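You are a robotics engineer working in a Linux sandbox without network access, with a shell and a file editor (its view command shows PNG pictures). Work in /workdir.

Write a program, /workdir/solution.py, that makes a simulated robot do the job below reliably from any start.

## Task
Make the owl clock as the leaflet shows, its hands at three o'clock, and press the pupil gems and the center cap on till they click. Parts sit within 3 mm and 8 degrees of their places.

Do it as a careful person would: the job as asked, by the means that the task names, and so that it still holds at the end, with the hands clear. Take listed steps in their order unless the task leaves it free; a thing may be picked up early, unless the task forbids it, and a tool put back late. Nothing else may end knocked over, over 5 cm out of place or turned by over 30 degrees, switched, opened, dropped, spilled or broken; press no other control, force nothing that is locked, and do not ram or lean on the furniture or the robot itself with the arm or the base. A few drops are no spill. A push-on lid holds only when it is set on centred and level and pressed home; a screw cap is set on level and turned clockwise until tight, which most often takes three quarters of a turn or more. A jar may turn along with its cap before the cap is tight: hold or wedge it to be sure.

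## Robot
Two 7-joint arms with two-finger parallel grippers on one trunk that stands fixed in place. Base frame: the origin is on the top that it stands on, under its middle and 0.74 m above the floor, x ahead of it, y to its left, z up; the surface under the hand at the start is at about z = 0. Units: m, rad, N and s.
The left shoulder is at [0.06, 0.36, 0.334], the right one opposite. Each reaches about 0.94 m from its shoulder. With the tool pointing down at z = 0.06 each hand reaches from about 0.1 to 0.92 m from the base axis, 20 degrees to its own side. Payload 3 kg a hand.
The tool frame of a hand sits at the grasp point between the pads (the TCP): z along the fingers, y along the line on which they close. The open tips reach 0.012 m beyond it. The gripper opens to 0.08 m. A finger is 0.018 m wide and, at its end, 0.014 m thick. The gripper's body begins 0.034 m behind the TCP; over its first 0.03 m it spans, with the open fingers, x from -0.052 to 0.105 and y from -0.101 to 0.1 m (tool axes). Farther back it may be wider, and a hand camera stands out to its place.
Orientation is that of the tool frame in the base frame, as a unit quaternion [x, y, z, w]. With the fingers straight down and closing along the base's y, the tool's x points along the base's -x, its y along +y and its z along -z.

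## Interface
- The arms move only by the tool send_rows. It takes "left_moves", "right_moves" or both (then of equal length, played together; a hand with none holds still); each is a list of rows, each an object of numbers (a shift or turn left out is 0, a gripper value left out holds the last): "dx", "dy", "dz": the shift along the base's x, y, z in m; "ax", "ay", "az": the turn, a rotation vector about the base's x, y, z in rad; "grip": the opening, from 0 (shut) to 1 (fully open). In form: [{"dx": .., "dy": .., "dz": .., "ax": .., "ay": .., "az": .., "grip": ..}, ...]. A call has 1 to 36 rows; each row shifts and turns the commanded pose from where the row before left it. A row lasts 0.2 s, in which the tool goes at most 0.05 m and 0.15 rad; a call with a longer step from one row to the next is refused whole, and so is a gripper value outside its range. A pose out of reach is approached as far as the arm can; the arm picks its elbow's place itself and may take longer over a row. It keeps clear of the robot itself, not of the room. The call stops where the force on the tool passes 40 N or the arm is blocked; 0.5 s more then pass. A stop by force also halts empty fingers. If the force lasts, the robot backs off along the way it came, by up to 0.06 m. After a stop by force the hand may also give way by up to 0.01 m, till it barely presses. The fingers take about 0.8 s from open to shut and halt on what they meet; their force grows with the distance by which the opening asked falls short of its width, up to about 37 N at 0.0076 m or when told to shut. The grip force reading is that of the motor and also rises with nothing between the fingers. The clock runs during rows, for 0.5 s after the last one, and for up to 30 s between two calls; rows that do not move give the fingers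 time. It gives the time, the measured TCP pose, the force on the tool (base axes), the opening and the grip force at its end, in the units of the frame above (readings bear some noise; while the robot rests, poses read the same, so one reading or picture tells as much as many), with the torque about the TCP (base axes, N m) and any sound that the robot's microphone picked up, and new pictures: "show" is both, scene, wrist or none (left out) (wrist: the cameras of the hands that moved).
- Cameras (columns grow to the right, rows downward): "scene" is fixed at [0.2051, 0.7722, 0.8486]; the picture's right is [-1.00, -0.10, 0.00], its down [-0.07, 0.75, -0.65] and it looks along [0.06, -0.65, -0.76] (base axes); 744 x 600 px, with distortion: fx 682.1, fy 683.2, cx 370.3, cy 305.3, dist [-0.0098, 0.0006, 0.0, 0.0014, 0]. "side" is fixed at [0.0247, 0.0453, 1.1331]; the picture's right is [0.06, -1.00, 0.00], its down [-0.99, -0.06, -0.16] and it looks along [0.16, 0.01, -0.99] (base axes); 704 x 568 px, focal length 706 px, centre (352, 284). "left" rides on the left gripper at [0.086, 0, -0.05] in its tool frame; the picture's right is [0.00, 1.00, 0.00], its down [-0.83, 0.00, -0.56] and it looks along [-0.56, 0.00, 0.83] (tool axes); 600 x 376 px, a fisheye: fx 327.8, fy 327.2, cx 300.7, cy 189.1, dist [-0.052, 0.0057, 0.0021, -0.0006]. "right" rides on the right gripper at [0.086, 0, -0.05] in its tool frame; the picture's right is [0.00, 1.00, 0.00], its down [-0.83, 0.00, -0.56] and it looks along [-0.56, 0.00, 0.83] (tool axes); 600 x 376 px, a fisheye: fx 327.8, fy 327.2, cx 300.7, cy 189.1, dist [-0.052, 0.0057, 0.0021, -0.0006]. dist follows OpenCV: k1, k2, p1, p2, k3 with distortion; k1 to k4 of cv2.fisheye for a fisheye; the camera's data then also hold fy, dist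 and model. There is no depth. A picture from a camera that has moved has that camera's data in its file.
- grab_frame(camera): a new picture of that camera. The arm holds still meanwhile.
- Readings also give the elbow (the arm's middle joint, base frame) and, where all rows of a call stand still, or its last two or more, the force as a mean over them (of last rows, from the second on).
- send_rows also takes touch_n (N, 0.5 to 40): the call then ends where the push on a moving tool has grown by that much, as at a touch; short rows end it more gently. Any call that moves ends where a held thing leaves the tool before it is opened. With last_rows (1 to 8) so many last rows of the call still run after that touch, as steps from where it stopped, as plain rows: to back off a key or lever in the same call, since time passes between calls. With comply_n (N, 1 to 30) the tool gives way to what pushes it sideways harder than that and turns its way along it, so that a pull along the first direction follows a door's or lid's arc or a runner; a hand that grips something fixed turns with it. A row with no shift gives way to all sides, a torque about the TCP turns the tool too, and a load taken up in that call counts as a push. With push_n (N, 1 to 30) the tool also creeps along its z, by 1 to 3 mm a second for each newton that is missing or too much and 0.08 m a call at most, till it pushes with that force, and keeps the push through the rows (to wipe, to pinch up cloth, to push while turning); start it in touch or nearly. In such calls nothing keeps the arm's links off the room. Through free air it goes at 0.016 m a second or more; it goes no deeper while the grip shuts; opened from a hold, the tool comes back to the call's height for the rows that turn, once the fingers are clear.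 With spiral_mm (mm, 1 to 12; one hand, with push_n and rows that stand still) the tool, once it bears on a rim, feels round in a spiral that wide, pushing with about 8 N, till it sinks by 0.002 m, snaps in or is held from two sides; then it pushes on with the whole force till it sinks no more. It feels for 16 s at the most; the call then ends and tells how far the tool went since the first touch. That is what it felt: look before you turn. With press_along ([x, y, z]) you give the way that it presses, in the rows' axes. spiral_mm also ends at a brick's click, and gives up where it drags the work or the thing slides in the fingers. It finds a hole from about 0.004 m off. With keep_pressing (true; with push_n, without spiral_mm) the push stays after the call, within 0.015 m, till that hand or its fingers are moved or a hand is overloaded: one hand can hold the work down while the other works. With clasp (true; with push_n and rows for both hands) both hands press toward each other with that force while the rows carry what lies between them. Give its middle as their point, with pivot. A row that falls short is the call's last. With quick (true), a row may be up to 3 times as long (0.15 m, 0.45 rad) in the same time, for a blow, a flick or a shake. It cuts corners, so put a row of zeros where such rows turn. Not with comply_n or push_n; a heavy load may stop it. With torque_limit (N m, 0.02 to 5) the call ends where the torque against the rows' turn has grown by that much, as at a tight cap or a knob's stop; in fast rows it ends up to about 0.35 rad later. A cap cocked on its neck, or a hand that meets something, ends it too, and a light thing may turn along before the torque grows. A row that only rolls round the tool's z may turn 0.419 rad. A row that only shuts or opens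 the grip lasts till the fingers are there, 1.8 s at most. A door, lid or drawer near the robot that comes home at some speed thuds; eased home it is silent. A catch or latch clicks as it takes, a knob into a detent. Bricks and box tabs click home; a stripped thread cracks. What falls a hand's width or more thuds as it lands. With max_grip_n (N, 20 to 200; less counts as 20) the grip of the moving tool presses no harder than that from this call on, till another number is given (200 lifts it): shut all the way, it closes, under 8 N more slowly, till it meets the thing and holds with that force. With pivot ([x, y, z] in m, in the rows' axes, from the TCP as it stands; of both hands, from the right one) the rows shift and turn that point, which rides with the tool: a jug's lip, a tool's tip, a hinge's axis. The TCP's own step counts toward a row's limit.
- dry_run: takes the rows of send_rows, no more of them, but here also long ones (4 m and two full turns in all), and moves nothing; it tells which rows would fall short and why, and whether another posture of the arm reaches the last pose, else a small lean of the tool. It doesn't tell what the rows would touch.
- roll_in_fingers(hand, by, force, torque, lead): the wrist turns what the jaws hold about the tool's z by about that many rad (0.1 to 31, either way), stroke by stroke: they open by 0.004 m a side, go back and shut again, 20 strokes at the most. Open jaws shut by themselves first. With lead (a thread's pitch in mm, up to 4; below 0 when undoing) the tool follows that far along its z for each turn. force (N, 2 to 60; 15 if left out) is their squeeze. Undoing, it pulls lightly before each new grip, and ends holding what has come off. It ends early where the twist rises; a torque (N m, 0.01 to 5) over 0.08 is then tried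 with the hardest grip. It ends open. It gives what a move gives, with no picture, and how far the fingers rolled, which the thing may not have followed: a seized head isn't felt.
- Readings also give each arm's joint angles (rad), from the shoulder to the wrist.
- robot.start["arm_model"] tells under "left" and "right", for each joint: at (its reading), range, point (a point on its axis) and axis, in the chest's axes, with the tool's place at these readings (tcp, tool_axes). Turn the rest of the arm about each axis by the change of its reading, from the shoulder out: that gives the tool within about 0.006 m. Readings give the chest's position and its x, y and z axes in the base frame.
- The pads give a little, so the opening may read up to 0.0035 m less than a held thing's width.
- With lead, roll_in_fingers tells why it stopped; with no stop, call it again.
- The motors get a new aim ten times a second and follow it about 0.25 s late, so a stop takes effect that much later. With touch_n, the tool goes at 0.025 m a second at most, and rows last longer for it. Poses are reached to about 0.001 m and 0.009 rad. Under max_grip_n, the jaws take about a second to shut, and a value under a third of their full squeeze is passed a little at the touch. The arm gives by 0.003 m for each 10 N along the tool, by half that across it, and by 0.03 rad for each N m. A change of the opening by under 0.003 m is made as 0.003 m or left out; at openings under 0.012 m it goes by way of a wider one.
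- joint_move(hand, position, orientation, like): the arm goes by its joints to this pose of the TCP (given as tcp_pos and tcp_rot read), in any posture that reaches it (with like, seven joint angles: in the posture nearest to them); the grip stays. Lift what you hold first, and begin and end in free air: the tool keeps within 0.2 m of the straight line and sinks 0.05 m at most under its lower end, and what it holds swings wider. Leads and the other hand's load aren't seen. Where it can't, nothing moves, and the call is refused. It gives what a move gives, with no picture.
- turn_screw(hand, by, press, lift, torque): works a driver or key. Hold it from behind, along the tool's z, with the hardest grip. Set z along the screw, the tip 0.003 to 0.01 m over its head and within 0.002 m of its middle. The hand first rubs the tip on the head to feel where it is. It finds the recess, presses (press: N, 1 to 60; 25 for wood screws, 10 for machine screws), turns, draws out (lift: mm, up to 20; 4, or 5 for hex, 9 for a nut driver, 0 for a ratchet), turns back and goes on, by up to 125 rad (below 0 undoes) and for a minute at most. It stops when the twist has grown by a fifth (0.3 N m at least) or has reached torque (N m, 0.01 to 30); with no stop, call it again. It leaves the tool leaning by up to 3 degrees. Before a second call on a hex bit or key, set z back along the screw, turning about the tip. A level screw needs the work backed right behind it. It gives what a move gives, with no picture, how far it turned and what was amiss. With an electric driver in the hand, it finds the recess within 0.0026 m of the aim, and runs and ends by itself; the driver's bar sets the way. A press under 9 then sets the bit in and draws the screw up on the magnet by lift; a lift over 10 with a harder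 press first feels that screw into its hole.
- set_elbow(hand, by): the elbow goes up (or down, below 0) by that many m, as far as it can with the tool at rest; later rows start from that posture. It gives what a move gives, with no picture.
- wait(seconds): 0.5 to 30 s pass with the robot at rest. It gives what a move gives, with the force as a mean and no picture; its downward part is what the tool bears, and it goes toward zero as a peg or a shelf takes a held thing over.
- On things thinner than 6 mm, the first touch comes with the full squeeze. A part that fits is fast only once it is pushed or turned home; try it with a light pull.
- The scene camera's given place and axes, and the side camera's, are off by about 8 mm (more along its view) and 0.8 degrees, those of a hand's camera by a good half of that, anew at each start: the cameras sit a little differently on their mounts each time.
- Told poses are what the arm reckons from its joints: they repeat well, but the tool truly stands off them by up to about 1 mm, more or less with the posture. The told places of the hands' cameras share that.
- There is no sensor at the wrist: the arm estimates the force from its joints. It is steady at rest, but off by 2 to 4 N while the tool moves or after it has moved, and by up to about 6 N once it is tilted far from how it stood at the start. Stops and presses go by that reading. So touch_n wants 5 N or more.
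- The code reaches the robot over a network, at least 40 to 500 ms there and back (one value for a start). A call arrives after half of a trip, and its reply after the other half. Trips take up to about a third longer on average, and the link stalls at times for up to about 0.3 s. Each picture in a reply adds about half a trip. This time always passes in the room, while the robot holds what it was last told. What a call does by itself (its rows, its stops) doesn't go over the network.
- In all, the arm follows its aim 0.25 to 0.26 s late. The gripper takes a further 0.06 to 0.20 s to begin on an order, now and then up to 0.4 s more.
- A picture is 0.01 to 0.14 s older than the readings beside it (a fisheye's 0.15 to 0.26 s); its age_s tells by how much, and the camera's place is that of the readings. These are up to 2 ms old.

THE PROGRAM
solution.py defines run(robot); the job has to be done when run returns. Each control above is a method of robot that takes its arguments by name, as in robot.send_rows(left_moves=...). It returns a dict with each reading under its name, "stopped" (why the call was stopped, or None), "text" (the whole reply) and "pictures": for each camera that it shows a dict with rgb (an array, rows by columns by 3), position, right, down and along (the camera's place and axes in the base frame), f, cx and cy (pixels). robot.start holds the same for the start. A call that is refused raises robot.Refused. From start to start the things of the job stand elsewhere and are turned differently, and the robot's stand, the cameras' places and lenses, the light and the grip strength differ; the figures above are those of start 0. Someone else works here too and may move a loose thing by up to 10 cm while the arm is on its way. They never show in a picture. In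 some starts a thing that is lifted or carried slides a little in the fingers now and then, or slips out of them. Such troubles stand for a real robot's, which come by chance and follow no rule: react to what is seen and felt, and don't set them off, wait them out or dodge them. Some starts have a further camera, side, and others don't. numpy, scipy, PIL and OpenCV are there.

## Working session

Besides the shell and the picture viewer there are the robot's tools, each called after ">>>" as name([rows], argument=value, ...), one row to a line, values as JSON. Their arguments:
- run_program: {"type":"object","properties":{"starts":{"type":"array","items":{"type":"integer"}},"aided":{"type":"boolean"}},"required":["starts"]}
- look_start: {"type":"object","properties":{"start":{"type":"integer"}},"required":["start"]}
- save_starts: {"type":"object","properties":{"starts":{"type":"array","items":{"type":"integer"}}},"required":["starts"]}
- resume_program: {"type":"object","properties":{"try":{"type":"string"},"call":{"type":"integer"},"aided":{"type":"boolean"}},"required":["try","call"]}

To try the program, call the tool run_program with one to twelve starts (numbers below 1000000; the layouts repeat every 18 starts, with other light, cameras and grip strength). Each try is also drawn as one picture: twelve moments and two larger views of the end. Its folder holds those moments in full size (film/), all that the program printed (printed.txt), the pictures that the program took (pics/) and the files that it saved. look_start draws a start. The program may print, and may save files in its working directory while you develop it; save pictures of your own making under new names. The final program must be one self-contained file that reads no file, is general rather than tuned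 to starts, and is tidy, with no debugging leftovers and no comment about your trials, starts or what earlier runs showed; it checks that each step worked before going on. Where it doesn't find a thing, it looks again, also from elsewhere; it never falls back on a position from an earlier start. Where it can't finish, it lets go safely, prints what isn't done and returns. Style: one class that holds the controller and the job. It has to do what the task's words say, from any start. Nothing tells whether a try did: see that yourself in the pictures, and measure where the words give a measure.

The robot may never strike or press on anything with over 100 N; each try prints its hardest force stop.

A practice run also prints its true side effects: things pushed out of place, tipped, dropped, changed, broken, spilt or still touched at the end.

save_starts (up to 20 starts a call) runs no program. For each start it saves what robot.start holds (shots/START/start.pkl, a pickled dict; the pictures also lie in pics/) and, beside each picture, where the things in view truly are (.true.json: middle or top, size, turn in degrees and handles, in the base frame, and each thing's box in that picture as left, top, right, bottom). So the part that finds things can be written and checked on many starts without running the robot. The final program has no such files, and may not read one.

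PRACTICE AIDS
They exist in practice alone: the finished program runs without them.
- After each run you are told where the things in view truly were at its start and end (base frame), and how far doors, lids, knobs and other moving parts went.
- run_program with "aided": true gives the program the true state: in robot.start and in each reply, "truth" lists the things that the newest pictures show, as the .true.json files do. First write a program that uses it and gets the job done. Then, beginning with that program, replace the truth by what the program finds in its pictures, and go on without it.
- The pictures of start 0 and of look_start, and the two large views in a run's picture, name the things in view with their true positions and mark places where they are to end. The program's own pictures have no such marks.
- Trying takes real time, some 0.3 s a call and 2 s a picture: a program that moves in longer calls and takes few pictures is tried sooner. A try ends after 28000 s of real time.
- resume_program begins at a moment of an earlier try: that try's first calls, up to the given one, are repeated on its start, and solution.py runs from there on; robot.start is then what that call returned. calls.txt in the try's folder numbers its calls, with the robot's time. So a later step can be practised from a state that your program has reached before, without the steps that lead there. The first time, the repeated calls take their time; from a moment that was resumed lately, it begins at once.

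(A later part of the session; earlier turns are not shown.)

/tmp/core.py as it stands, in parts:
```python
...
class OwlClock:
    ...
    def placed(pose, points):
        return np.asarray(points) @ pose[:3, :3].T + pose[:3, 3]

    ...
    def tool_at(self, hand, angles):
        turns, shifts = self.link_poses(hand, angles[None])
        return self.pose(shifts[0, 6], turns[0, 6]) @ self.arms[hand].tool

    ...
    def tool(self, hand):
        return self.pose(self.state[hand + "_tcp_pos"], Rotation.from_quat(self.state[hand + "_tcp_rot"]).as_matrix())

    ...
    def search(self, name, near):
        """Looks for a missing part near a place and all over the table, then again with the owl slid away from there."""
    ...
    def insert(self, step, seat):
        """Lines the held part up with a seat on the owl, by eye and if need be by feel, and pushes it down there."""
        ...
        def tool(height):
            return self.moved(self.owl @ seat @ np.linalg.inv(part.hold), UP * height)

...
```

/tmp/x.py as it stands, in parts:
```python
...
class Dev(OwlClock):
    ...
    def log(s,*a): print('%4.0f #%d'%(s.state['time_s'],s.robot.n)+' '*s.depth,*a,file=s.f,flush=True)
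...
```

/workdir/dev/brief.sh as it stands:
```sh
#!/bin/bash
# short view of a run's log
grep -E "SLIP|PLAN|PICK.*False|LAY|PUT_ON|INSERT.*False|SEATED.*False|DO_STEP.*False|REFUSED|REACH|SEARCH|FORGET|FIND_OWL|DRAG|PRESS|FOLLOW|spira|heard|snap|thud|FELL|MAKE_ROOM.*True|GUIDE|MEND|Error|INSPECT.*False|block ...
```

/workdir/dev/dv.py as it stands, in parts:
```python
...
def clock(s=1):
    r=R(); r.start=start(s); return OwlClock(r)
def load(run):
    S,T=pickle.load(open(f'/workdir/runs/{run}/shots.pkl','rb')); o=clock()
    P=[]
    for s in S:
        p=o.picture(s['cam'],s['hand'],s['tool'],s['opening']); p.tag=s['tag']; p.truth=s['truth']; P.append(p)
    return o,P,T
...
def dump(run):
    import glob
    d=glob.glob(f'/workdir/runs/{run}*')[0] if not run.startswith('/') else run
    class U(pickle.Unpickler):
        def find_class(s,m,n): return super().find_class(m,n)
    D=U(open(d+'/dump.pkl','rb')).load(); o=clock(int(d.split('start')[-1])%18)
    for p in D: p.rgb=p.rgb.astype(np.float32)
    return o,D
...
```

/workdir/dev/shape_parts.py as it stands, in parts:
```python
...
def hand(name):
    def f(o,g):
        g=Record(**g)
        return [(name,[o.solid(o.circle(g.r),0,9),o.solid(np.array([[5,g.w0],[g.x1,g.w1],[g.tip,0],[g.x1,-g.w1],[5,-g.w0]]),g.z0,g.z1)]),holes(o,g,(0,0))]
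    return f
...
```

```bash
cd /workdir && dev/brief.sh runs/028_start114 260 | head -24 | sed 's/time_s.*//'; sed -n 5,16p runs/028_start114/log.txt | cut -c1-250
```

```text
 758 #7 PLAN minute hand[ 96.8 -239.3 -0.5] h-153 l0 -> way(left False tot4.7 g2.2 w17 at[ 99. -237. 17.] z[-0.46, -0.55, -0.7] yaw50)
 776 #18 FELL left [0.288, 1.237, 0.892, 2.091, -1.407, 0.028, -3.328] [-1.131, -0.567, 0.735, 2.602, -0.051, 1.136, -1.529] room 34 
 776 #18 PICK minute hand[ 97.1 -238.9 -0.7] h-153 l0 -> False
 790 #27 PLAN minute hand[ 96.8 -239.2 -0.5] h-153 l0 -> way(right False tot4.8 g2.2 w17 at[ 97. -236. 17.] z[0.06, -0.72, -0.7] yaw95)
 813 #40 FELL right [0.609, 0.236, 0.716, 2.948, -0.464, 0.873, 0.187] [-1.241, -0.604, 0.037, 2.604, 0.023, 1.136, -1.588] room 33 
 813 #40 PICK minute hand[ 96.8 -238.3 -1. ] h-153 l0 -> False
 835 #52 PLAN minute hand[ 96.8 -239.3 -0.4] h-153 l0 -> way(right False tot4.8 g2.2 w17 at[ 99. -237. 17.] z[-0.47, -0.55, -0.7] yaw49)
 860 #66 FELL right [1.061, 0.154, 0.03, 2.964, 0.216, 0.824, 0.014] [-1.241, -0.602, 0.038, 2.602, 0.024, 1.14, -1.59] room 35 
 860 #66 PICK minute hand[ 97. -238.4 -0.8] h-153 l0 -> False
 868 #73 PLAN minute hand[ 97.1 -238.4 -0.4] h-153 l0 -> way(left False tot5.6 g2.2 w17 at[ 97. -236. 17.] z[0.05, -0.72, -0.7] yaw94)
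 898 #89 FELL left [0.271, 1.213, 1.075, 2.19, -2.594, 0.682, -1.511] [-1.133, -0.564, 0.737, 2.599, -0.051, 1.143, -1.525] room 34 
 898 #89 PICK minute hand[ 97.1 -239. -0.7] h-153 l0 -> False
 914 #99 PLAN minute hand[ 96.8 -239.1 -0.4] h-153 l0 -> way(left False tot5.6 g3.0 w18 at[ 97. -238. 16.] z[-0.11, -0.33, -0.94] yaw-108)
 922 #102 FELL left [1.129, 0.497, 0.346, 2.246, -0.068, 0.108, -0.408] [-1.133, -0.564, 0.737, 2.599, -0.051, 1.143, -1.525] room 28 
 922 #102 PICK minute hand[ 96.8 -239.1 -0.4] h-153 l0 -> False
 936 #111 PLAN minute hand[ 96.8 -239.2 -0.2] h-153 l0 -> way(right False tot5.9 g3.2 w18 at[ 98. -236. 18.] z[-0.22, -0.68, -0.7] yaw72)
 962 #124 FELL right [0.641, 0.248, 0.522, 2.943, -0.227, 0.805, 0.169] [-1.244, -0.6, 0.04, 2.599, 0.024, 1.143, -1.592] room 29 
 962 #124 PICK minute hand[ 97. -238.3 -0.7] h-153 l0 -> False
 970 #131 PLAN minute hand[ 97. -238.4 -0.4] h-153 l0 -> way(left False tot6.2 g3.2 w18 at[ 98. -236. 17.] z[-0.22, -0.68, -0.7] yaw72)
 997 #145 FELL left [1.215, 0.642, 0.283, 2.037, 2.468, 0.307, 0.216] [-1.134, -0.565, 0.738, 2.601, -0.047, 1.14, -1.527] room 29 
 997 #145 PICK minute hand[ 96.7 -239.4 -0.5] h-153 l0 -> False
1000 #147 REFUSED joint_move it found no way there; nothing moved 
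1001 #149 REFUSED joint_move it found no way there; nothing moved 
1002 #151 REFUSED joint_move it found no way there; nothing moved 
 770 #11   send l True grip z115.0 [-0.2  0.1 -0. ] [-0.2 -0.1  0. ] F[ 1.8 -3.4 -2.2] w27.0
 772 #14   fit pick blue [2] s0.98 n128 [-0.4  0.  -0.5] [ 0.  0. -0.]
 774 #15   send l True touch=12 z45.0 [0.2 0.5 2.6] [-0.1 -0.1 -0. ] F[ 0.8 -3.5 -1.4] w27.0
 775 #17   fit pick blue [2, 3] s0.96 n281 [0.  0.1 0.2] [ 0.  0. -0.]
 776 #18   FELL left [0.288, 1.237, 0.892, 2.091, -1.407, 0.028, -3.328] [-1.131, -0.567, 0.735, 2.602, -0.051, 1.136, -1.529] room 34 time_s: 776.1 / left_tcp_pos: [0.1047, -0.23, 0.0451] / left_tcp_rot: [-0.386, 0.836, -0.164, -0.353] / left_ft_for
 776 #18   send l False touch=12 z45.1 [ 5.8  6.7 27.9] [-0.1 -0.1 -0. ] F[ 0.6 -3.6 -1.3] w27.0
 776 #18  PICK minute hand[  97.1 -238.9   -0.7] h-153 l0 -> False
 783 #23   RECOGNISE -> fit s0.97 True
 790 #27   RECOGNISE -> fit s0.95 True
 790 #27  INSPECT minute hand[  96.8 -239.2   -0.5] h-153 l0 -> True
 790 #27  PLAN minute hand[  96.8 -239.2   -0.5] h-153 l0 -> way(right False tot4.8 g2.2 w17 at[  97. -236.   17.] z[0.06, -0.72, -0.7] yaw95)
 807 #33   send r True grip z115.1 [-0.3  0.2  0.1] [ 0.1 -0.1  0. ] F[ 3.9  0.1 -0.7] w26.4
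```

```bash
cd /workdir && grep -h "FELL" runs/0*/log.txt | grep -o "FELL [a-z]* \[[^]]*\]\|room [0-9-]*\|_tcp_pos: \[[^]]*\]" | paste - - - 2>/dev/null| head -0; grep -h -A1 "FELL" runs/028_start114/log.txt | grep "send" | cut -c1-100; grep -c FELL runs/0*/log.txt | grep -v ":0"; grep -h SHORT runs/0*/log.txt | head -3; sed -n 18,19p runs/028_start114/calls.txt | cut -c1-600; grep -i "dry" runs/004_start5/solution.py | head -5; python3 - <<'E'
import pickle,collections
O=pickle.load(open('/workdir/runs/004_start5/oracle.pkl','rb')); print(type(O),len(O)); print(O[0])
c=collections.Counter()
import re
for x in O:
    t=[y for y in x if isinstance(y,str)] if not isinstance(x,dict) else [y for y in x.values() if isinstance(y,str)]
    c[re.sub(r'[-0-9.]+','#',t[-1])[:260]]+=1
for k,v in c.most_common(12): print(v,k)
E
```

```text
 776 #18   send l False touch=12 z45.1 [ 5.8  6.7 27.9] [-0.1 -0.1 -0. ] F[ 0.6 -3.6 -1.3] w27.0
 813 #40   send r False touch=12 z42.1 [-0.4  8.  25.2] [ 0.1 -0.1  0.1] F[ 3.2 -0.1 -2.1] w26.4
 860 #66   send r False touch=12 z44.3 [ 5.6  6.8 27.2] [-0.1 -0.   0.1] F[ 1.1  1.8 -0.6] w26.4
 898 #89   send l False touch=12 z44.8 [-0.7  9.2 27.6] [-0.1  0.   0.2] F[-0.4 -0.9 -1.2] w27.0
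 922 #102   send l False  z95.7 [ 0.3  0.3 19.4] [-0.1 -0.  -0. ] F[-0.7 -1.2 -0.1] w27.0
 962 #124   send r False touch=12 z34.0 [ 1.9  5.3 16.8] [-0.   0.2  0.1] F[ 1.3  1.5 -0.3] w29.4
 997 #145   send l False touch=12 z35.8 [ 1.6  5.7 18.4] [-0.1  0.1 -0.1] F[-0.8 -2.7 -0.9] w27.0
1003 #152     send l False  z126.0 [-0.4  0.3 -0.3] [0.  0.1 2.3] F[-0.7 -2.5 -0.4] w27.0
1029 #169   send l False touch=12 z45.5 [ 6.3  6.9 28.3] [-0.1 -0.2  0.1] F[ 1.1 -2.9  0.5] w27.0
1076 #192   send r False touch=12 z41.9 [-0.9  8.  24.9] [-0.   0.2  0.2] F[ 1.  -0.5 -2. ] w26.4
1097 #208   send r False touch=12 z44.4 [ 6.3  6.6 27.1] [0.1 0.1 0.1] F[ 0.6  2.  -1.5] w26.4
1119 #224   send r False touch=12 z32.9 [ 1.7  5.4 15.8] [-0.   0.1 -0.2] F[ 1.4  0.  -1.5] w29.4
1154 #246   send l False touch=12 z45.8 [-1.   8.6 28.5] [-0.3 -0.1 -0.2] F[-1.9  1.3 -0.4] w27.0
1178 #259   send l False  z94.9 [-0.3  0.1 18.7] [-0.1  0.   0.2] F[-1.3 -0.8  1. ] w27.0
1207 #278   send l False touch=12 z37.1 [ 1.3  6.  19.6] [-0.1  0.2 -0.1] F[ 0.5 -0.8 -0.6] w27.0
1238 #298   send l False touch=12 z45.5 [ 6.2  6.7 28.3] [ 0.3 -0.1 -0.2] F[ 1.7 -1.5  0.3] w27.0
1285 #321   send r False touch=12 z43.5 [ 0.1  7.9 26.5] [-0.   0.1  0. ] F[ 1.9  0.4 -1.1] w26.4
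1306 #337   send r False touch=12 z44.5 [ 5.1  6.4 27.2] [ 0.  -0.1 -0. ] F[ 0.   1.2 -0.1] w26.4
1341 #358   send l False touch=12 z44.6 [ 0.1  8.8 27.2] [ 0.   0.1 -0.3] F[-0.9 -0.1 -0.2] w27.0
1372 #373   send l False  z96.0 [-0.   0.1 19.6] [ 0.2 -0.2  0.1] F[ 0.5 -0.1 -0.2] w27.0
1410 #395   send r False touch=12 z35.1 [ 2.2  4.9 17.6] [0.1 0.  0.1] F[ 1.7  0.8 -0.4] w29.4
runs/012_start10/log.txt:2
runs/012_start11/log.txt:2
runs/012_start12/log.txt:3
runs/012_start15/log.txt:3
runs/012_start17/log.txt:2
runs/012_start6/log.txt:17
runs/012_start8/log.txt:4
runs/012_start9/log.txt:5
runs/014_start18/log.txt:2
runs/014_start20/log.txt:4
runs/014_start22/log.txt:6
runs/014_start24/log.txt:7
runs/014_start25/log.txt:1
runs/014_start27/log.txt:1
runs/014_start31/log.txt:3
runs/014_start32/log.txt:3
runs/014_start34/log.txt:5
runs/015_start22/log.txt:3
runs/015_start24/log.txt:6
runs/015_start27/log.txt:1
runs/015_start31/log.txt:2
runs/015_start37/log.txt:2
runs/015_start41/log.txt:4
runs/015_start44/log.txt:2
runs/015_start46/log.txt:4
runs/015_start53/log.txt:2
runs/017_start7/log.txt:3
runs/018_start21/log.txt:3
runs/018_start26/log.txt:3
runs/018_start39/log.txt:3
runs/021_start100/log.txt:2
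runs/021_start101/log.txt:3
runs/021_start102/log.txt:3
runs/021_start103/log.txt:3
runs/021_start104/log.txt:3
runs/021_start106/log.txt:3
runs/021_start107/log.txt:4
runs/021_start108/log.txt:3
runs/023_start105/log.txt:6
runs/025_start105/log.txt:2
runs/026_start109/log.txt:4
runs/026_start110/log.txt:3
runs/026_start111/log.txt:3
runs/026_start112/log.txt:3
runs/026_start114/log.txt:22
runs/026_start115/log.txt:4
runs/026_start116/log.txt:4
runs/026_start117/log.txt:3
runs/028_start114/log.txt:21
 268 #7 SHORT w 2: the arm would meet the robot's body; short by 0.075 m and 0.0 rad; no clear posture reaches the last pose from here; it does with the tool turned by [0.0, -0.244, -0.087] rad about the base axes)
 268 #8 SHORT  (row 1: the arm would meet the other arm; short by 0.002 m and 0.07 rad; no clear posture reaches the last pose from here; it does with the tool turned by [0.367, 0.367, 0.0] rad about the base axes)
 268 #9 SHORT right hand would fall short: row 1, 2 (row 1: the arm would meet the other arm; short by 0.004 m and 0.367 rad; no clear posture reaches the last pose from here)
18 34.6 s joint_move
19 35.8 s wait
        r=robot.dry_run(right_moves=[row(P-p0,Rot.from_matrix(T@R0.T).as_rotvec())])
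<class 'tuple'> 2
[(array([ 0.13828349, -0.11510664,  0.014     ]), array([[ 0.73963594,  0.25460986,  0.62298676],
       [ 0.19473636, -0.96704386,  0.16402417],
       [ 0.64421769,  0.        , -0.76484219]]), -2.8841484100105235, np.float64(-0.7), "right hand would fall short: row 1 (row 1: the arm would meet the robot's body; short by 0.053 m and 0.349 rad; another posture of the arm reaches the last pose)"), (array([0.16825594, 0.20637779, 0.014     ]), array([[-0.59949402, -0.62099566, -0.50494684],
       [-0.47496368,  0.783814  , -0.40005639],
       [ 0.64421769,  0.        , -0.76484219]]), 0.6700123395200417, np.float64(-0.7), "right hand would fall short: row 1 (row 1: the arm would meet the robot's body; short by 0.02 m and 0.035 rad; no clear posture reaches the last pose from here; it does with the tool turned by [0.157, 0.122, -0.175] rad about the base axes)"), (array([0.15401442, 0.0218125 , 0.014     ]), array([[ 0.80556397, -0.39673022,  0.4400816 ],
       [-0.34816353, -0.91793525, -0.1902026 ],
       [ 0.47942554,  0.        , -0.87758256]]), 2.7336406607023154, np.float64(-0.5), 'every row is in reach'), (array([0.03046555, 0.17870214, 0.014     ]), array([[ 0.97781686,  0.20946168,  0.        ],
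       [ 0.20946168, -0.97781686,  0.        ],
       [ 0.        ,  0.        , -1.        ]]), -2.930568260297326, np.float64(0.0), "right hand would fall short: row 1 (row 1: the arm would meet the robot's body; short by 0.258 m and 1.379 rad; no clear posture reaches the last pose from here; it does with the tool turned by [0.506, 0.105, 0.0] rad about the base axes)"), (array([ 0.15404143, -0.16217219,  0.014     ]), array([[ 0.49920168, -0.75762864,  0.42047178],
       [-0.57946635, -0.65268587, -0.48807777],
       [ 0.64421769,  0.        , -0.76484219]]), 2.281920468786123, np.float64(-0.7), 'every row is in reach'), (array([ 0.08095102, -0.03865639,  0.014     ]), array([[ 0.98421081,  0.17700025,  0.        ],
       [ 0.17700025, -0.98421081,  0.        ],
       [ 0.        ,  0.        , -1.        ]]), -2.9636549119444626, np.float64(0.0), "right hand would fall short: row 1 (row 1: the arm would meet the robot's body; short by 0.184 m and 1.134 rad; another posture of the arm reaches the last pose)"), (array([0.05112816, 0.08531221, 0.014     ]), array([[-0.52828641, -0.7985118 , -0.28860418],
       [-0.70076003,  0.60197915, -0.38282695],
       [ 0.47942554,  0.        , -0.87758256]]), 0.9248189764942678, np.float64(-0.5), 'every row is in reach'), (array([0.09522518, 0.24860497, 0.014     ]), array([[ 0.99275886, -0.12012433,  0.        ],
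       [-0.12012433, -0.99275886,  0.        ],
       [ 0.        ,  0.        , -1.        ]]), 3.0211775357715274, np.float64(0.0), "right hand would fall short: row 1 (row 1: the arm would meet the robot's body; short by 0.061 m and 0.332 rad; no clear posture reaches the last pose from here)"), (array([0.14654214, 0.07522964, 0.014     ]), array([[-0.37718101, -0.92613956,  0.        ],
       [-0.92613956,  0.37718101,  0.        ],
       [ 0.        ,  0.        , -1.        ]]), 1.1840457287093606, np.float64(0.0), 'every row is in reach'), (array([0.05296641, 0.11074417, 0.014     ]), array([[-0.95664369, -0.15863294, -0.24427124],
       [-0.15370143,  0.98733763, -0.03924642],
       [ 0.24740396,  0.        , -0.96891242]]), 0.15930590645297427, np.float64(-0.25), 'every row is in reach'), (array([ 0.08274112, -0.00708232,  0.014     ]), array([[ 0.5877491 , -0.63990022,  0.49505424],
       [-0.48942268, -0.76845801, -0.41223504],
       [ 0.64421769,  0.        , -0.76484219]]), 2.447224238106835, np.float64(-0.7), "right hand would fall short: row 1 (row 1: the arm would meet the robot's body; short by 0.084 m and 0.436 rad; no clear posture reaches the last pose from here)"), (array([0.09082518, 0.03576492, 0.014     ]), array([[-0.42281161,  0.89976366,  0.10796153],
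       [ 0.87179219,  0.43637753, -0.22260509],
       [-0.24740396,  0.        , -0.96891242]]), -1.119227624750593, np.float64(0.25), "right hand would fall short: row 1 (row 1: the arm would meet the robot's body; short by 0.094 m and 0.244 rad; no clear posture reaches the last pose from here)"), (array([ 0.13103101, -0.08104439,  0.014     ]), array([[-0.68184431,  0.62955311, -0.37249324],
       [ 0.55248483,  0.77695745,  0.30182384],
       [ 0.47942554,  0.        , -0.87758256]]), -0.6809779034588956, np.float64(-0.5), 'every row is in reach'), (array([0.06861679, 0.06159357, 0.014     ]), array([[ 0.83701908,  0.50370649, -0.21372606],
       [ 0.48804747, -0.86387486, -0.12461898],
       [-0.24740396,  0.        , -0.96891242]]), -2.613708681215308, np.float64(0.25), "right hand would fall short: row 1 (row 1: the arm would meet the robot's body; short by 0.192 m and 1.012 rad; another posture of the arm reaches the last pose)"), (array([0.17154951, 0.14354915, 0.014     ]), array([[ 0.0667441 ,  0.99777013,  0.        ],
       [ 0.99777013, -0.0667441 ,  0.        ],
       [ 0.        ,  0.        , -1.        ]]), -1.6375900863887145, np.float64(0.0), "right hand would fall short: row 1 (row 1: the arm would meet the robot's body; short by 0.047 m and 0.192 rad; another posture of the arm reaches the last pose)"), (array([ 0.03995657, -0.08194147,  0.014     ]), array([[ 0.56813513,  0.81004786, -0.14506872],
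       [ 0.78486544, -0.58636376, -0.20040905],
       [-0.24740396,  0.        , -0.96891242]]), -2.1973589152253594, np.float64(0.25), "right hand would fall short: row 1 (row 1: the arm would meet the robot's body; short by 0.146 m and 0.628 rad; no clear posture reaches the last pose from here)"), (array([0.10655769, 0.14816214, 0.014     ]), array([[ 0.12132892,  0.99261236,  0.        ],
       [ 0.99261236, -0.12132892,  0.        ],
       [ 0.        ,  0.        , -1.        ]]), -1.6924249148248358, np.float64(0.0), "right hand would fall short: row 1 (row 1: the arm would meet the robot's body; short by 0.089 m and 0.314 rad; another posture of the arm reaches the last pose)"), (array([ 0.09877381, -0.15074348,  0.014     ]), array([[ 0.64383131,  0.53981574,  0.54229163],
       [ 0.41287385, -0.84178321,  0.34775885],
       [ 0.64421769,  0.        , -0.76484219]]), -2.5713744507739276, np.float64(-0.7), "right hand would fall short: row 1 (row 1: the arm would meet the robot's body; short by 0.159 m and 0.855 rad; no clear posture reaches the last pose from here; it does with the tool turned by [-0.227, 0.087, -0.122] rad about the base axes)"), (array([ 0.12865651, -0.10065193,  0.014     ]), array([[-0.4560984 , -0.88227608,  0.11646104],
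       [-0.85484825,  0.47073233,  0.21827859],
       [-0.24740396,  0.        , -0.96891242]]), 1.0806756900855436, np.float64(0.25), 'every row is in reach'), (array([ 0.19015923, -0.06744492,  0.014     ]), array([[ 0.69174907,  0.61536299,  0.37790424],
       [ 0.54003183, -0.78824386,  0.29502073],
       [ 0.47942554,  0.        , -0.87758256]]), -2.478746263017324, np.float64(-0.5), 'every row is in reach'), (array([0.13694839, 0.21357728, 0.014     ]), array([[-0.90171469,  0.3659202 , -0.23024556],
       [ 0.35454463,  0.93064623,  0.09053011],
       [ 0.24740396,  0.        , -0.96891242]]), -0.37462138546202794, np.float64(-0.25), 'every row is in reach'), (array([ 0.11498229, -0.03738569,  0.014     ]), array([[-0.70541658, -0.68552415,  0.18012242],
       [-0.66421287,  0.72804989,  0.16960139],
       [-0.24740396,  0.        , -0.96891242]]), 0.75532339542836, np.float64(0.25), "right hand would fall short: row 1 (row 1: the arm would meet the robot's body; short by 0.01 m and 0.017 rad; no clear posture reaches the last pose from here; it does with the tool turned by [0.0, 0.262, 0.052] rad about the base axes)"), (array([0.19916641, 0.22447184, 0.014     ]), array([[-0.93854056,  0.24841517,  0.23964875],
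       [ 0.24069254,  0.96865366, -0.0614589 ],
       [-0.24740396,  0.        , -0.96891242]]), -0.2510437936434946, np.float64(0.25), "right hand would fall short: row 1 (row 1: the arm would meet the robot's body; short by 0.01 m and 0.0 rad; no clear posture reaches the last pose from here; it does with the tool turned by [0.07, 0.262, 0.0] rad about the base axes)"), (array([0.11456186, 0.01465608, 0.014     ]), array([[ 0.22295838, -0.97482797,  0.        ],
       [-0.97482797, -0.22295838,  0.        ],
       [ 0.        ,  0.        , -1.        ]]), 1.7956445157270178, np.float64(0.0), "right hand would fall short: row 1 (row 1: the arm would meet the robot's body; short by 0.026 m and 0.105 rad; no clear posture reaches the last pose from here; it does with the tool turned by [-0.436, 0.279, 0.0] rad about the base axes)"), (array([0.10049149, 0.11724179, 0.014     ]), array([[-0.23421348, -0.97034399,  0.05980452],
       [-0.94017835,  0.24172822,  0.24006695],
       [-0.24740396,  0.        , -0.96891242]]), 1.3266498287008082, np.float64(0.25), 'every row is in reach'), (array([0.04953855, 0.11450756, 0.014     ]), array([[ 0.86990623, -0.44036835, -0.22212353],
       [-0.42667836, -0.8978172 ,  0.10894887],
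       [-0.24740396,  0.        , -0.96891242]]), 2.685583748270811, np.float64(0.25), "right hand would fall short: row 1 (row 1: the arm would meet the robot's body; short by 0.047 m and 0.244 rad; no clear posture reaches the last pose from here; it does with the tool turned by [-0.244, -0.087, 0.052] rad about the base axes)"), (array([ 0.19454745, -0.24264685,  0.014     ]), array([[ 0.50087865, -0.75573424,  0.42188427],
       [-0.57801743, -0.65487843, -0.48685736],
       [ 0.64421769,  0.        , -0.76484219]]), 2.2848180721324605, np.float64(-0.7), "right hand would fall short: row 1 (row 1: the arm would meet the robot's body; short by 0.026 m and 0.14 rad; no clear posture reaches the last pose from here; it does with the tool turned by [-0.471, -0.035, -0.244] rad about the base axes)"), (array([ 0.19272573, -0.17561799,  0.014     ]), array([[ 0.95461918, -0.17113173, -0.24375429],
       [-0.16581166, -0.98524816,  0.04233867],
       [-0.24740396,  0.        , -0.96891242]]), 2.9696144187621067, np.float64(0.25), 'every row is in reach'), (array([0.18128904, 0.16118691, 0.014     ]), array([[-0.87065421,  0.12540851, -0.47564056],
       [ 0.11005632,  0.99210519,  0.06012404],
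       [ 0.47942554,  0.        , -0.87758256]]), -0.12573958309678712, np.float64(-0.5), 'every row is in reach'), (array([0.1663197 , 0.21176508, 0.014     ]), array([[-0.08879036,  0.99486854, -0.04850639],
       [ 0.87307928,  0.10117607,  0.47696538],
       [ 0.47942554,  0.        , -0.87758256]]), -1.4694468369271578, np.float64(-0.5), 'every row is in reach'), (array([ 0.12161885, -0.02862359,  0.014     ]), array([[ 0.90753012, -0.41998699,  0.        ],
       [-0.41998699, -0.90753012,  0.        ],
< truncated lines 140-996 >
...   ]), array([[ 0.97017126, -0.24242056,  0.        ],
       [-0.24242056, -0.97017126,  0.        ],
       [ 0.        ,  0.        , -1.        ]]), 2.8967325901747403, np.float64(0.0), "right hand would fall short: row 1 (row 1: the arm would meet the robot's body; short by 0.034 m and 0.175 rad; no clear posture reaches the last pose from here; it does with the tool turned by [-0.227, -0.14, 0.0] rad about the base axes)"), (array([0.17368771, 0.15835569, 0.014     ]), array([[-0.98626128,  0.16519289,  0.        ],
       [ 0.16519289,  0.98626128,  0.        ],
       [ 0.        ,  0.        , -1.        ]]), -0.1659535884005896, np.float64(0.0), 'every row is in reach'), (array([ 0.11315705, -0.19322878,  0.014     ]), array([[ 0.97788299,  0.20915272,  0.        ],
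       [ 0.20915272, -0.97788299,  0.        ],
       [ 0.        ,  0.        , -1.        ]]), -2.930884218792367, np.float64(0.0), 'right hand would fall short: row 1 (row 1: joint 7 at its end (1 is at the shoulder); short by 0.15 m and 0.89 rad; no clear posture reaches the last pose from here; it does with the tool turned by [-0.436, 0.279, 0.0] rad about the base axes)'), (array([0.08919332, 0.16831523, 0.014     ]), array([[-0.95193804,  0.18636282,  0.24306969],
       [ 0.18056925,  0.98248099, -0.0461069 ],
       [-0.24740396,  0.        , -0.96891242]]), -0.18745880056931163, np.float64(0.25), "right hand would fall short: row 1 (row 1: the arm would meet the robot's body; short by 0.032 m and 0.017 rad; no clear posture reaches the last pose from here; it does with the tool turned by [0.209, 0.157, 0.052] rad about the base axes)"), (array([0.0357044 , 0.01392922, 0.014     ]), array([[ 0.00764495,  0.99995004,  0.00643925],
       [ 0.76480398, -0.00999546,  0.6441855 ],
       [ 0.64421769,  0.        , -0.76484219]]), -1.5807919516120217, np.float64(-0.7), "right hand would fall short: row 1 (row 1: the arm would meet the robot's body; short by 0.094 m and 0.314 rad; no clear posture reaches the last pose from here)"), (array([ 0.1385821 , -0.10213564,  0.014     ]), array([[-0.90869557,  0.34703796, -0.23202807],
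       [ 0.33624939,  0.93785109,  0.08585856],
       [ 0.24740396,  0.        , -0.96891242]]), -0.35441091886215004, np.float64(-0.25), 'every row is in reach'), (array([0.09898966, 0.03431436, 0.014     ]), array([[-0.75086707, -0.19028907, -0.63244661],
       [-0.14554111,  0.9817281 , -0.12258759],
       [ 0.64421769,  0.        , -0.76484219]]), 0.19145659110334767, np.float64(-0.7), 'every row is in reach'), (array([0.04736941, 0.18002026, 0.014     ]), array([[-0.21801888, -0.97435553,  0.05566936],
       [-0.94406517,  0.22501402,  0.24105941],
       [-0.24740396,  0.        , -0.96891242]]), 1.3438388987032353, np.float64(0.25), 'every row is in reach'), (array([ 0.04874295, -0.1633179 ,  0.014     ]), array([[-0.64640308,  0.53453601, -0.54445781],
       [ 0.40883569,  0.8451457 ,  0.34435756],
       [ 0.64421769,  0.        , -0.76484219]]), -0.5639586512305472, np.float64(-0.7), 'right hand would fall short: row 1 (row 1: joint 4 at its end (1 is at the shoulder); short by 0.094 m and 0.175 rad; no clear posture reaches the last pose from here; it does with the tool turned by [-0.332, 0.209, 0.332] rad about the base axes)'), (array([ 0.07162138, -0.13567447,  0.014     ]), array([[-0.69524401, -0.71877379,  0.        ],
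       [-0.71877379,  0.69524401,  0.        ],
       [ 0.        ,  0.        , -1.        ]]), 0.802036995870921, np.float64(0.0), "right hand would fall short: row 1 (row 1: the arm would meet the robot's body; short by 0.028 m and 0.052 rad; another posture of the arm reaches the last pose)"), (array([0.06621173, 0.2072247 , 0.014     ]), array([[ 0.56506013,  0.67393231,  0.47594358],
       [ 0.51545186, -0.7387931 ,  0.43415912],
       [ 0.64421769,  0.        , -0.76484219]]), -2.4020740845763946, np.float64(-0.7), "right hand would fall short: row 1 (row 1: the arm would meet the robot's body; short by 0.137 m and 0.628 rad; no clear posture reaches the last pose from here; it does with the tool turned by [0.175, -0.192, 0.0] rad about the base axes)"), (array([0.06787148, 0.20424764, 0.014     ]), array([[ 0.19394003, -0.98101339,  0.        ],
       [-0.98101339, -0.19394003,  0.        ],
       [ 0.        ,  0.        , -1.        ]]), 1.765973173593891, np.float64(0.0), 'every row is in reach'), (array([ 0.19482305, -0.08653588,  0.014     ]), array([[-0.80577423, -0.55533385, -0.20574794],
       [-0.53806986,  0.83162751, -0.13739179],
       [ 0.24740396,  0.        , -0.96891242]]), 0.5887643489519965, np.float64(-0.25), 'every row is in reach'), (array([ 0.06457245, -0.02038551,  0.014     ]), array([[ 0.02858675,  0.99956466, -0.0072994 ],
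       [ 0.96849062, -0.02950396, -0.24729626],
       [-0.24740396,  0.        , -0.96891242]]), -1.6003045687667665, np.float64(0.25), "right hand would fall short: row 1 (row 1: the arm would meet the robot's body; short by 0.123 m and 0.401 rad; no clear posture reaches the last pose from here)"), (array([0.0613144 , 0.19300045, 0.014     ]), array([[ 0.79756573, -0.60323205,  0.        ],
       [-0.60323205, -0.79756573,  0.        ],
       [ 0.        ,  0.        , -1.        ]]), 2.4940453263882354, np.float64(0.0), "right hand would fall short: row 1 (row 1: the arm would meet the robot's body; short by 0.02 m and 0.087 rad; no clear posture reaches the last pose from here; it does with the tool turned by [0.262, 0.035, 0.0] rad about the base axes)"), (array([0.16065527, 0.19296574, 0.014     ]), array([[-0.31317784,  0.94632175, -0.07996743],
       [ 0.91690289,  0.32322616,  0.23412375],
       [ 0.24740396,  0.        , -0.96891242]]), -1.241659654666012, np.float64(-0.25), 'every row is in reach'), (array([0.18441341, 0.03843527, 0.014     ]), array([[ 0.73587088,  0.27262207,  0.6198155 ],
       [ 0.20851286, -0.9621212 ,  0.17562796],
       [ 0.64421769,  0.        , -0.76484219]]), -2.8654753716727397, np.float64(-0.7), "right hand would fall short: row 1 (row 1: the arm would meet the robot's body; short by 0.098 m and 0.698 rad; no clear posture reaches the last pose from here; it does with the tool turned by [0.192, 0.052, 0.175] rad about the base axes)"), (array([ 0.16190952, -0.08924248,  0.014     ]), array([[ 0.92519349, -0.29699721, -0.23624068],
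       [-0.28776429, -0.95487835,  0.07347829],
       [-0.24740396,  0.        , -0.96891242]]), 2.8400462265810473, np.float64(0.25), 'every row is in reach'), (array([0.13244896, 0.20391905, 0.014     ]), array([[-0.60363235,  0.78222191,  0.15413264],
       [ 0.75790453,  0.62299991, -0.1935248 ],
       [-0.24740396,  0.        , -0.96891242]]), -0.8982243456907044, np.float64(0.25), "right hand would fall short: row 1 (row 1: the arm would meet the robot's body; short by 0.072 m and 0.122 rad; no clear posture reaches the last pose from here)"), (array([0.07669109, 0.11508601, 0.014     ]), array([[-0.93240144, -0.36142433,  0.        ],
       [-0.36142433,  0.93240144,  0.        ],
       [ 0.        ,  0.        , -1.        ]]), 0.3697950397162386, np.float64(0.0), 'every row is in reach'), (array([ 0.08928393, -0.2456819 ,  0.014     ]), array([[-0.27731228,  0.93195479, -0.23357691],
       [ 0.71279834,  0.36257451,  0.60038176],
       [ 0.64421769,  0.        , -0.76484219]]), -1.1997674285416402, np.float64(-0.7), 'right hand would fall short: row 1 (row 1: joint 4 at its end (1 is at the shoulder); short by 0.2 m and 0.524 rad; no clear posture reaches the last pose from here)'), (array([ 0.10950723, -0.06902417,  0.014     ]), array([[-0.86750436, -0.15111658, -0.47391979],
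       [-0.13261728,  0.98851595, -0.07244915],
       [ 0.47942554,  0.        , -0.87758256]]), 0.1516977314989485, np.float64(-0.5), 'every row is in reach'), (array([ 0.19131557, -0.14444494,  0.014     ]), array([[ 0.66046606,  0.50429324,  0.55630289],
       [ 0.38570474, -0.86353247,  0.32487462],
       [ 0.64421769,  0.        , -0.76484219]]), -2.6130293386986336, np.float64(-0.7), 'right hand would fall short: row 1 (row 1: joint 5, 7 at its end (1 is at the shoulder); short by 0.032 m and 0.192 rad; another posture of the arm reaches the last pose)'), (array([0.13302989, 0.08552354, 0.014     ]), array([[-0.32946787,  0.90246375, -0.27750696],
       [ 0.69024235,  0.43076581,  0.58138311],
       [ 0.64421769,  0.        , -0.76484219]]), -1.1254551408282207, np.float64(-0.7), 'every row is in reach'), (array([ 0.05626976, -0.1639984 ,  0.014     ]), array([[ 0.53771132, -0.8318745 , -0.13730024],
       [-0.80601353, -0.5549638 ,  0.20580904],
       [-0.24740396,  0.        , -0.96891242]]), 2.159115779667834, np.float64(0.25), 'right hand would fall short: row 1 (row 1: joint 4 at its end (1 is at the shoulder); short by 0.165 m and 0.681 rad; no clear posture reaches the last pose from here; it does with the tool turned by [-0.209, -0.14, 0.0] rad about the base axes)'), (array([0.10635272, 0.02989148, 0.014     ]), array([[ 0.10807473, -0.99375969,  0.02759601],
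       [-0.9628661 , -0.11154231, -0.24586008],
       [ 0.24740396,  0.        , -0.96891242]]), 1.6825712421047898, np.float64(-0.25), "right hand would fall short: row 1 (row 1: the arm would meet the robot's body; short by 0.025 m and 0.087 rad; no clear posture reaches the last pose from here; it does with the tool turned by [-0.209, 0.157, -0.052] rad about the base axes)"), (array([ 0.18137775, -0.13804896,  0.014     ]), array([[-0.96682268,  0.0656424 , -0.24687036],
       [ 0.06360174,  0.99784321,  0.01624019],
       [ 0.24740396,  0.        , -0.96891242]]), -0.06568963272407347, np.float64(-0.25), 'every row is in reach'), (array([ 0.05888402, -0.1310355 ,  0.014     ]), array([[-0.75676752, -0.65368411,  0.        ],
       [-0.65368411,  0.75676752,  0.        ],
       [ 0.        ,  0.        , -1.        ]]), 0.7124424803737712, np.float64(0.0), "right hand would fall short: row 1 (row 1: the arm would meet the robot's body; short by 0.045 m and 0.07 rad; another posture of the arm reaches the last pose)"), (array([ 0.09482234, -0.24542396,  0.014     ]), array([[-0.94774691,  0.31902317,  0.        ],
       [ 0.31902317,  0.94774691,  0.        ],
       [ 0.        ,  0.        , -1.        ]]), -0.32469862648333914, np.float64(0.0), 'right hand would fall short: row 1 (row 1: joint 4 at its end (1 is at the shoulder); short by 0.187 m and 0.122 rad; no clear posture reaches the last pose from here)'), (array([0.07585263, 0.24763988, 0.014     ]), array([[-0.8535398 , -0.47325469, -0.21794449],
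       [-0.45854235,  0.88092565, -0.11708509],
       [ 0.24740396,  0.        , -0.96891242]]), 0.4929817571074353, np.float64(-0.25), "right hand would fall short: row 1 (row 1: the arm would meet the robot's body; short by 0.127 m and 0.14 rad; no clear posture reaches the last pose from here)"), (array([ 0.14751289, -0.20428773,  0.014     ]), array([[-0.96725721,  0.05842713,  0.24698131],
       [ 0.05661077,  0.99829168, -0.0144551 ],
       [-0.24740396,  0.        , -0.96891242]]), -0.05846042536851348, np.float64(0.25), "right hand would fall short: row 1 (row 1: the arm would meet the robot's body; short by 0.042 m and 0.017 rad; no clear posture reaches the last pose from here; it does with the tool turned by [-0.332, 0.384, -0.087] rad about the base axes)"), (array([0.1914501 , 0.01568207, 0.014     ]), array([[ 0.6306926 ,  0.77603276,  0.        ],
       [ 0.77603276, -0.6306926 ,  0.        ],
       [ 0.        ,  0.        , -1.        ]]), -2.253241707430502, np.float64(0.0), "right hand would fall short: row 1 (row 1: the arm would meet the robot's body; short by 0.076 m and 0.436 rad; another posture of the arm reaches the last pose)"), (array([0.16226126, 0.11726842, 0.014     ]), array([[-0.53201625, -0.84673414,  0.        ],
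       [-0.84673414,  0.53201625,  0.        ],
       [ 0.        ,  0.        , -1.        ]]), 1.0098163327738172, np.float64(0.0), 'every row is in reach'), (array([ 0.1746508 , -0.03484062,  0.014     ]), array([[-0.41114906,  0.84322509, -0.34630608],
       [ 0.64493412,  0.53756065,  0.54322052],
       [ 0.64421769,  0.        , -0.76484219]]), -1.003254780284033, np.float64(-0.7), 'every row is in reach'), (array([0.04457854, 0.23455593, 0.014     ]), array([[ 0.4213015 ,  0.90051789, -0.10757593],
       [ 0.87252297, -0.43481896, -0.22279169],
       [-0.24740396,  0.        , -0.96891242]]), -2.020633558421849, np.float64(0.25), "right hand would fall short: row 1 (row 1: the arm would meet the robot's body; short by 0.213 m and 0.768 rad; no clear posture reaches the last pose from here)"), (array([0.08683364, 0.15093023, 0.014     ]), array([[ 0.68548508,  0.70673448, -0.17503308],
       [ 0.68476382, -0.70747888, -0.17484891],
       [-0.24740396,  0.        , -0.96891242]]), -2.356720860924413, np.float64(0.25), "right hand would fall short: row 1 (row 1: the arm would meet the robot's body; short by 0.191 m and 0.908 rad; another posture of the arm reaches the last pose)"), (array([ 0.14029939, -0.08470606,  0.014     ]), array([[ 0.54450229, -0.82715581,  0.13903426],
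       [-0.80144154, -0.56197266, -0.20464162],
       [ 0.24740396,  0.        , -0.96891242]]), 2.1675650689277264, np.float64(-0.25), 'every row is in reach'), (array([0.08004852, 0.04491408, 0.014     ]), array([[-0.58236692,  0.79920979,  0.14870269],
       [ 0.77436429,  0.60105218, -0.19772767],
       [-0.24740396,  0.        , -0.96891242]]), -0.9259793474695304, np.float64(0.25), "right hand would fall short: row 1 (row 1: the arm would meet the robot's body; short by 0.099 m and 0.192 rad; no clear posture reaches the last pose from here)"), (array([0.07733269, 0.15808074, 0.014     ]), array([[-0.31230167,  0.91283809, -0.26304807],
       [ 0.69817708,  0.40832171,  0.58806644],
       [ 0.64421769,  0.        , -0.76484219]]), -1.1501815653732297, np.float64(-0.7), 'every row is in reach'), (array([0.08870236, 0.19428212, 0.014     ]), array([[ 0.86315024, -0.50494719,  0.        ],
       [-0.50494719, -0.86315024,  0.        ],
       [ 0.        ,  0.        , -1.        ]]), 2.612271867067107, np.float64(0.0), "right hand would fall short: row 1 (row 1: the arm would meet the robot's body; short by 0.015 m and 0.087 rad; no clear posture reaches the last pose from here; it does with the tool turned by [0.14, 0.227, 0.0] rad about the base axes)"), (array([ 0.048768 , -0.1203947,  0.014    ]), array([[ 0.25784001, -0.96618763,  0.        ],
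       [-0.96618763, -0.25784001,  0.        ],
       [ 0.        ,  0.        , -1.        ]]), 1.831582278244687, np.float64(0.0), "right hand would fall short: row 1 (row 1: the arm would meet the robot's body; short by 0.057 m and 0.209 rad; another posture of the arm reaches the last pose)")]Traceback (most recent call last):
  File "<stdin>", line 7, in <module>
IndexError: list index out of range
```

```bash
cd /workdir; cat > /tmp/t.py <<'E'
import sys,re,glob; sys.path.insert(0,'/workdir/dev')
from dv import *
o=clock(6)
pts={'cam':[(0.092,0,-0.06)],'camlow':[(0.105,0,-0.036)],'end':[(0,.07,-.068),(0,-.07,-.068)],'mid':[(0,0,-.068)],'tcp':[(0,0,0)],'fl':[(0,0,-.125)]}
def desc(T):
    out=''
    for k,v in pts.items():
        P=o.placed(T,v); d=np.hypot(P[:,0]-.06,np.abs(P[:,1])-.36); i=d.argmin(); out+=' %s r%3.0f z%3.0f x%4.0f|'%(k,d[i]*1e3,P[i,2]*1e3,(P[i,0]-.06)*1e3)
    return out
seen=set()
for f in sorted(glob.glob('runs/0*/log.txt')):
    for l in open(f):
        m=re.search(r'FELL (\w+) (\[[^]]*\]).*room (-?\d+).*_tcp_pos',l)
        if m:
            T=o.tool_at(m[1],np.array(eval(m[2])))
            key=(m[1],tuple((T[:3,3]*200).round()),tuple((T[:2,0]*5).round()))
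            if np.hypot(T[0,3]-.06,abs(T[1,3])-.36)<.2 and T[2,3]<.11 and key not in seen: seen.add(key); print(f[5:16],m[1][0],desc(T),m[3])
print('reached')
for r in ('014_start24','025_start105','026_start113','021_start107','021_start101','015_start24'):
    D=pickle.load(open(f'runs/{r}/dump.pkl','rb'))
    for a,p in zip(D,D[1:]):
        T=p.tool
        if np.hypot(T[0,3]-.06,abs(T[1,3])-.36)<.2 and T[2,3]<.03 and abs(a.tool[2,3]-T[2,3])>.005: print(r,p.hand[0],desc(T))
E
python3 /tmp/t.py | cut -c1-170
```

```text
012_start6/ l  cam r190 z207 x 138| camlow r192 z195 x 155| end r143 z162 x  32| mid r206 z163 x  82| tcp r195 z106 x 108| fl r219 z210 x  59| 47
012_start9/ r  cam r111 z162 x  23| camlow r 96 z143 x   9| end r181 z142 x 137| mid r192 z142 x  90| tcp r173 z 78 x  75| fl r208 z197 x 103| 28
014_start24 l  cam r234 z120 x  69| camlow r238 z 93 x  70| end r164 z160 x 109| mid r150 z159 x  43| tcp r127 z 96 x  36| fl r170 z213 x  49| 27
015_start44 r  cam r103 z164 x  83| camlow r 84 z145 x  65| end r198 z144 x 195| mid r192 z144 x 165| tcp r172 z 79 x 147| fl r209 z199 x 180| 22
015_start46 r  cam r117 z156 x  79| camlow r106 z132 x  66| end r189 z165 x 185| mid r200 z164 x 169| tcp r200 z 96 x 168| fl r200 z221 x 169| 21
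017_start7/ r  cam r292 z 75 x 276| camlow r301 z 49 x 285| end r197 z 97 x 196| mid r205 z 97 x 187| tcp r195 z 30 x 177| fl r213 z153 x 195| 66
018_start39 l  cam r113 z155 x 108| camlow r 94 z136 x  89| end r206 z135 x 203| mid r202 z136 x 199| tcp r182 z 71 x 178| fl r219 z190 x 215| 30
023_start10 r  cam r242 z122 x -14| camlow r246 z 96 x -21| end r170 z143 x  63| mid r158 z161 x  -4| tcp r136 z 99 x -20| fl r178 z212 x   9| 30
023_start10 r  cam r241 z122 x -13| camlow r246 z 96 x -19| end r170 z142 x  65| mid r157 z159 x  -3| tcp r135 z 97 x -19| fl r177 z211 x  10| 31
025_start10 r  cam r239 z148 x -15| camlow r248 z123 x -15| end r159 z170 x  56| mid r149 z170 x -14| tcp r139 z103 x -14| fl r158 z226 x -14| 23
026_start11 l  cam r234 z122 x  71| camlow r238 z 95 x  72| end r165 z161 x 111| mid r150 z161 x  45| tcp r127 z 97 x  38| fl r170 z214 x  51| 27
028_start11 l  cam r118 z153 x  31| camlow r 95 z146 x  14| end r178 z 93 x 129| mid r184 z 93 x  76| tcp r137 z 45 x  45| fl r223 z133 x 102| 34
028_start11 r  cam r117 z150 x  37| camlow r 94 z143 x  39| end r180 z 90 x -38| mid r184 z 90 x  32| tcp r137 z 42 x  36| fl r224 z129 x  29| 33
028_start11 r  cam r119 z153 x  30| camlow r 96 z145 x  13| end r178 z 92 x 129| mid r184 z 92 x  76| tcp r138 z 45 x  44| fl r224 z132 x 102| 35
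028_start11 l  cam r118 z153 x  37| camlow r 94 z146 x  39| end r180 z 93 x -38| mid r184 z 93 x  31| tcp r137 z 45 x  35| fl r224 z132 x  28| 34
028_start11 r  cam r115 z142 x  33| camlow r 89 z135 x  25| end r197 z 81 x 121| mid r185 z 82 x  54| tcp r136 z 34 x  39| fl r225 z121 x  67| 29
028_start11 l  cam r114 z145 x  31| camlow r 87 z137 x  23| end r195 z 84 x 120| mid r183 z 84 x  53| tcp r134 z 37 x  38| fl r224 z123 x  66| 29
028_start11 r  cam r118 z150 x  37| camlow r 94 z143 x  39| end r180 z 90 x -38| mid r184 z 90 x  31| tcp r138 z 42 x  35| fl r224 z129 x  28| 34
028_start11 l  cam r118 z153 x  37| camlow r 94 z146 x  39| end r180 z 93 x -38| mid r184 z 93 x  32| tcp r137 z 46 x  36| fl r224 z132 x  29| 34
028_start11 r  cam r117 z151 x  38| camlow r 93 z144 x  40| end r179 z 91 x -37| mid r183 z 91 x  32| tcp r136 z 44 x  36| fl r223 z131 x  29| 33
reached
014_start24 r  cam r266 z 51 x 166| camlow r270 z 24 x 168| end r181 z 90 x  64| mid r183 z 90 x 125| tcp r161 z 26 x 113| fl r202 z143 x 134|
014_start24 r  cam r184 z104 x 182| camlow r178 z 85 x 172| end r163 z 99 x 141| mid r215 z 86 x 206| tcp r195 z 22 x 189| fl r233 z140 x 221|
014_start24 r  cam r119 z128 x  36| camlow r 95 z124 x  38| end r176 z 61 x -39| mid r179 z 61 x  31| tcp r128 z 19 x  35| fl r223 z 96 x  28|
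025_start105 l  cam r135 z128 x -16| camlow r116 z124 x -31| end r169 z 61 x  77| mid r189 z 61 x  18| tcp r143 z 19 x -11| fl r229 z 97 x  42|
025_start105 r  cam r303 z 50 x 302| camlow r307 z 23 x 306| end r230 z 90 x 214| mid r219 z 89 x 219| tcp r196 z 25 x 196| fl r239 z143 x 238|
026_start113 r  cam r248 z 42 x 158| camlow r252 z 15 x 161| end r164 z 81 x 141| mid r166 z 81 x  95| tcp r144 z 17 x  78| fl r185 z134 x 110|
026_start113 l  cam r136 z127 x -29| camlow r120 z122 x -45| end r157 z 60 x  65| mid r184 z 60 x   9| tcp r143 z 18 x -23| fl r223 z 95 x  35|
021_start107 r  cam r269 z 89 x -45| camlow r285 z 67 x -43| end r169 z 83 x  18| mid r180 z 83 x -51| tcp r190 z 16 x -51| fl r173 z139 x -52|
021_start107 r  cam r275 z 70 x 252| camlow r283 z 44 x 258| end r164 z 92 x 142| mid r201 z 92 x 197| tcp r193 z 25 x 190| fl r207 z148 x 202|
021_start101 l  cam r148 z135 x 112| camlow r122 z130 x  88| end r207 z 68 x 199| mid r209 z 67 x 170| tcp r157 z 25 x 121| fl r253 z103 x 211|
015_start24 r  cam r266 z 50 x 167| camlow r270 z 23 x 168| end r181 z 89 x  64| mid r184 z 89 x 125| tcp r161 z 25 x 113| fl r203 z143 x 135|
015_start24 r  cam r182 z105 x 180| camlow r177 z 86 x 171| end r162 z100 x 140| mid r214 z 87 x 205| tcp r194 z 23 x 188| fl r231 z141 x 219|
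015_start24 l  cam r263 z 42 x 125| camlow r267 z 15 x 128| end r173 z 81 x 122| mid r183 z 81 x  70| tcp r161 z 17 x  55| fl r201 z134 x  83|
```

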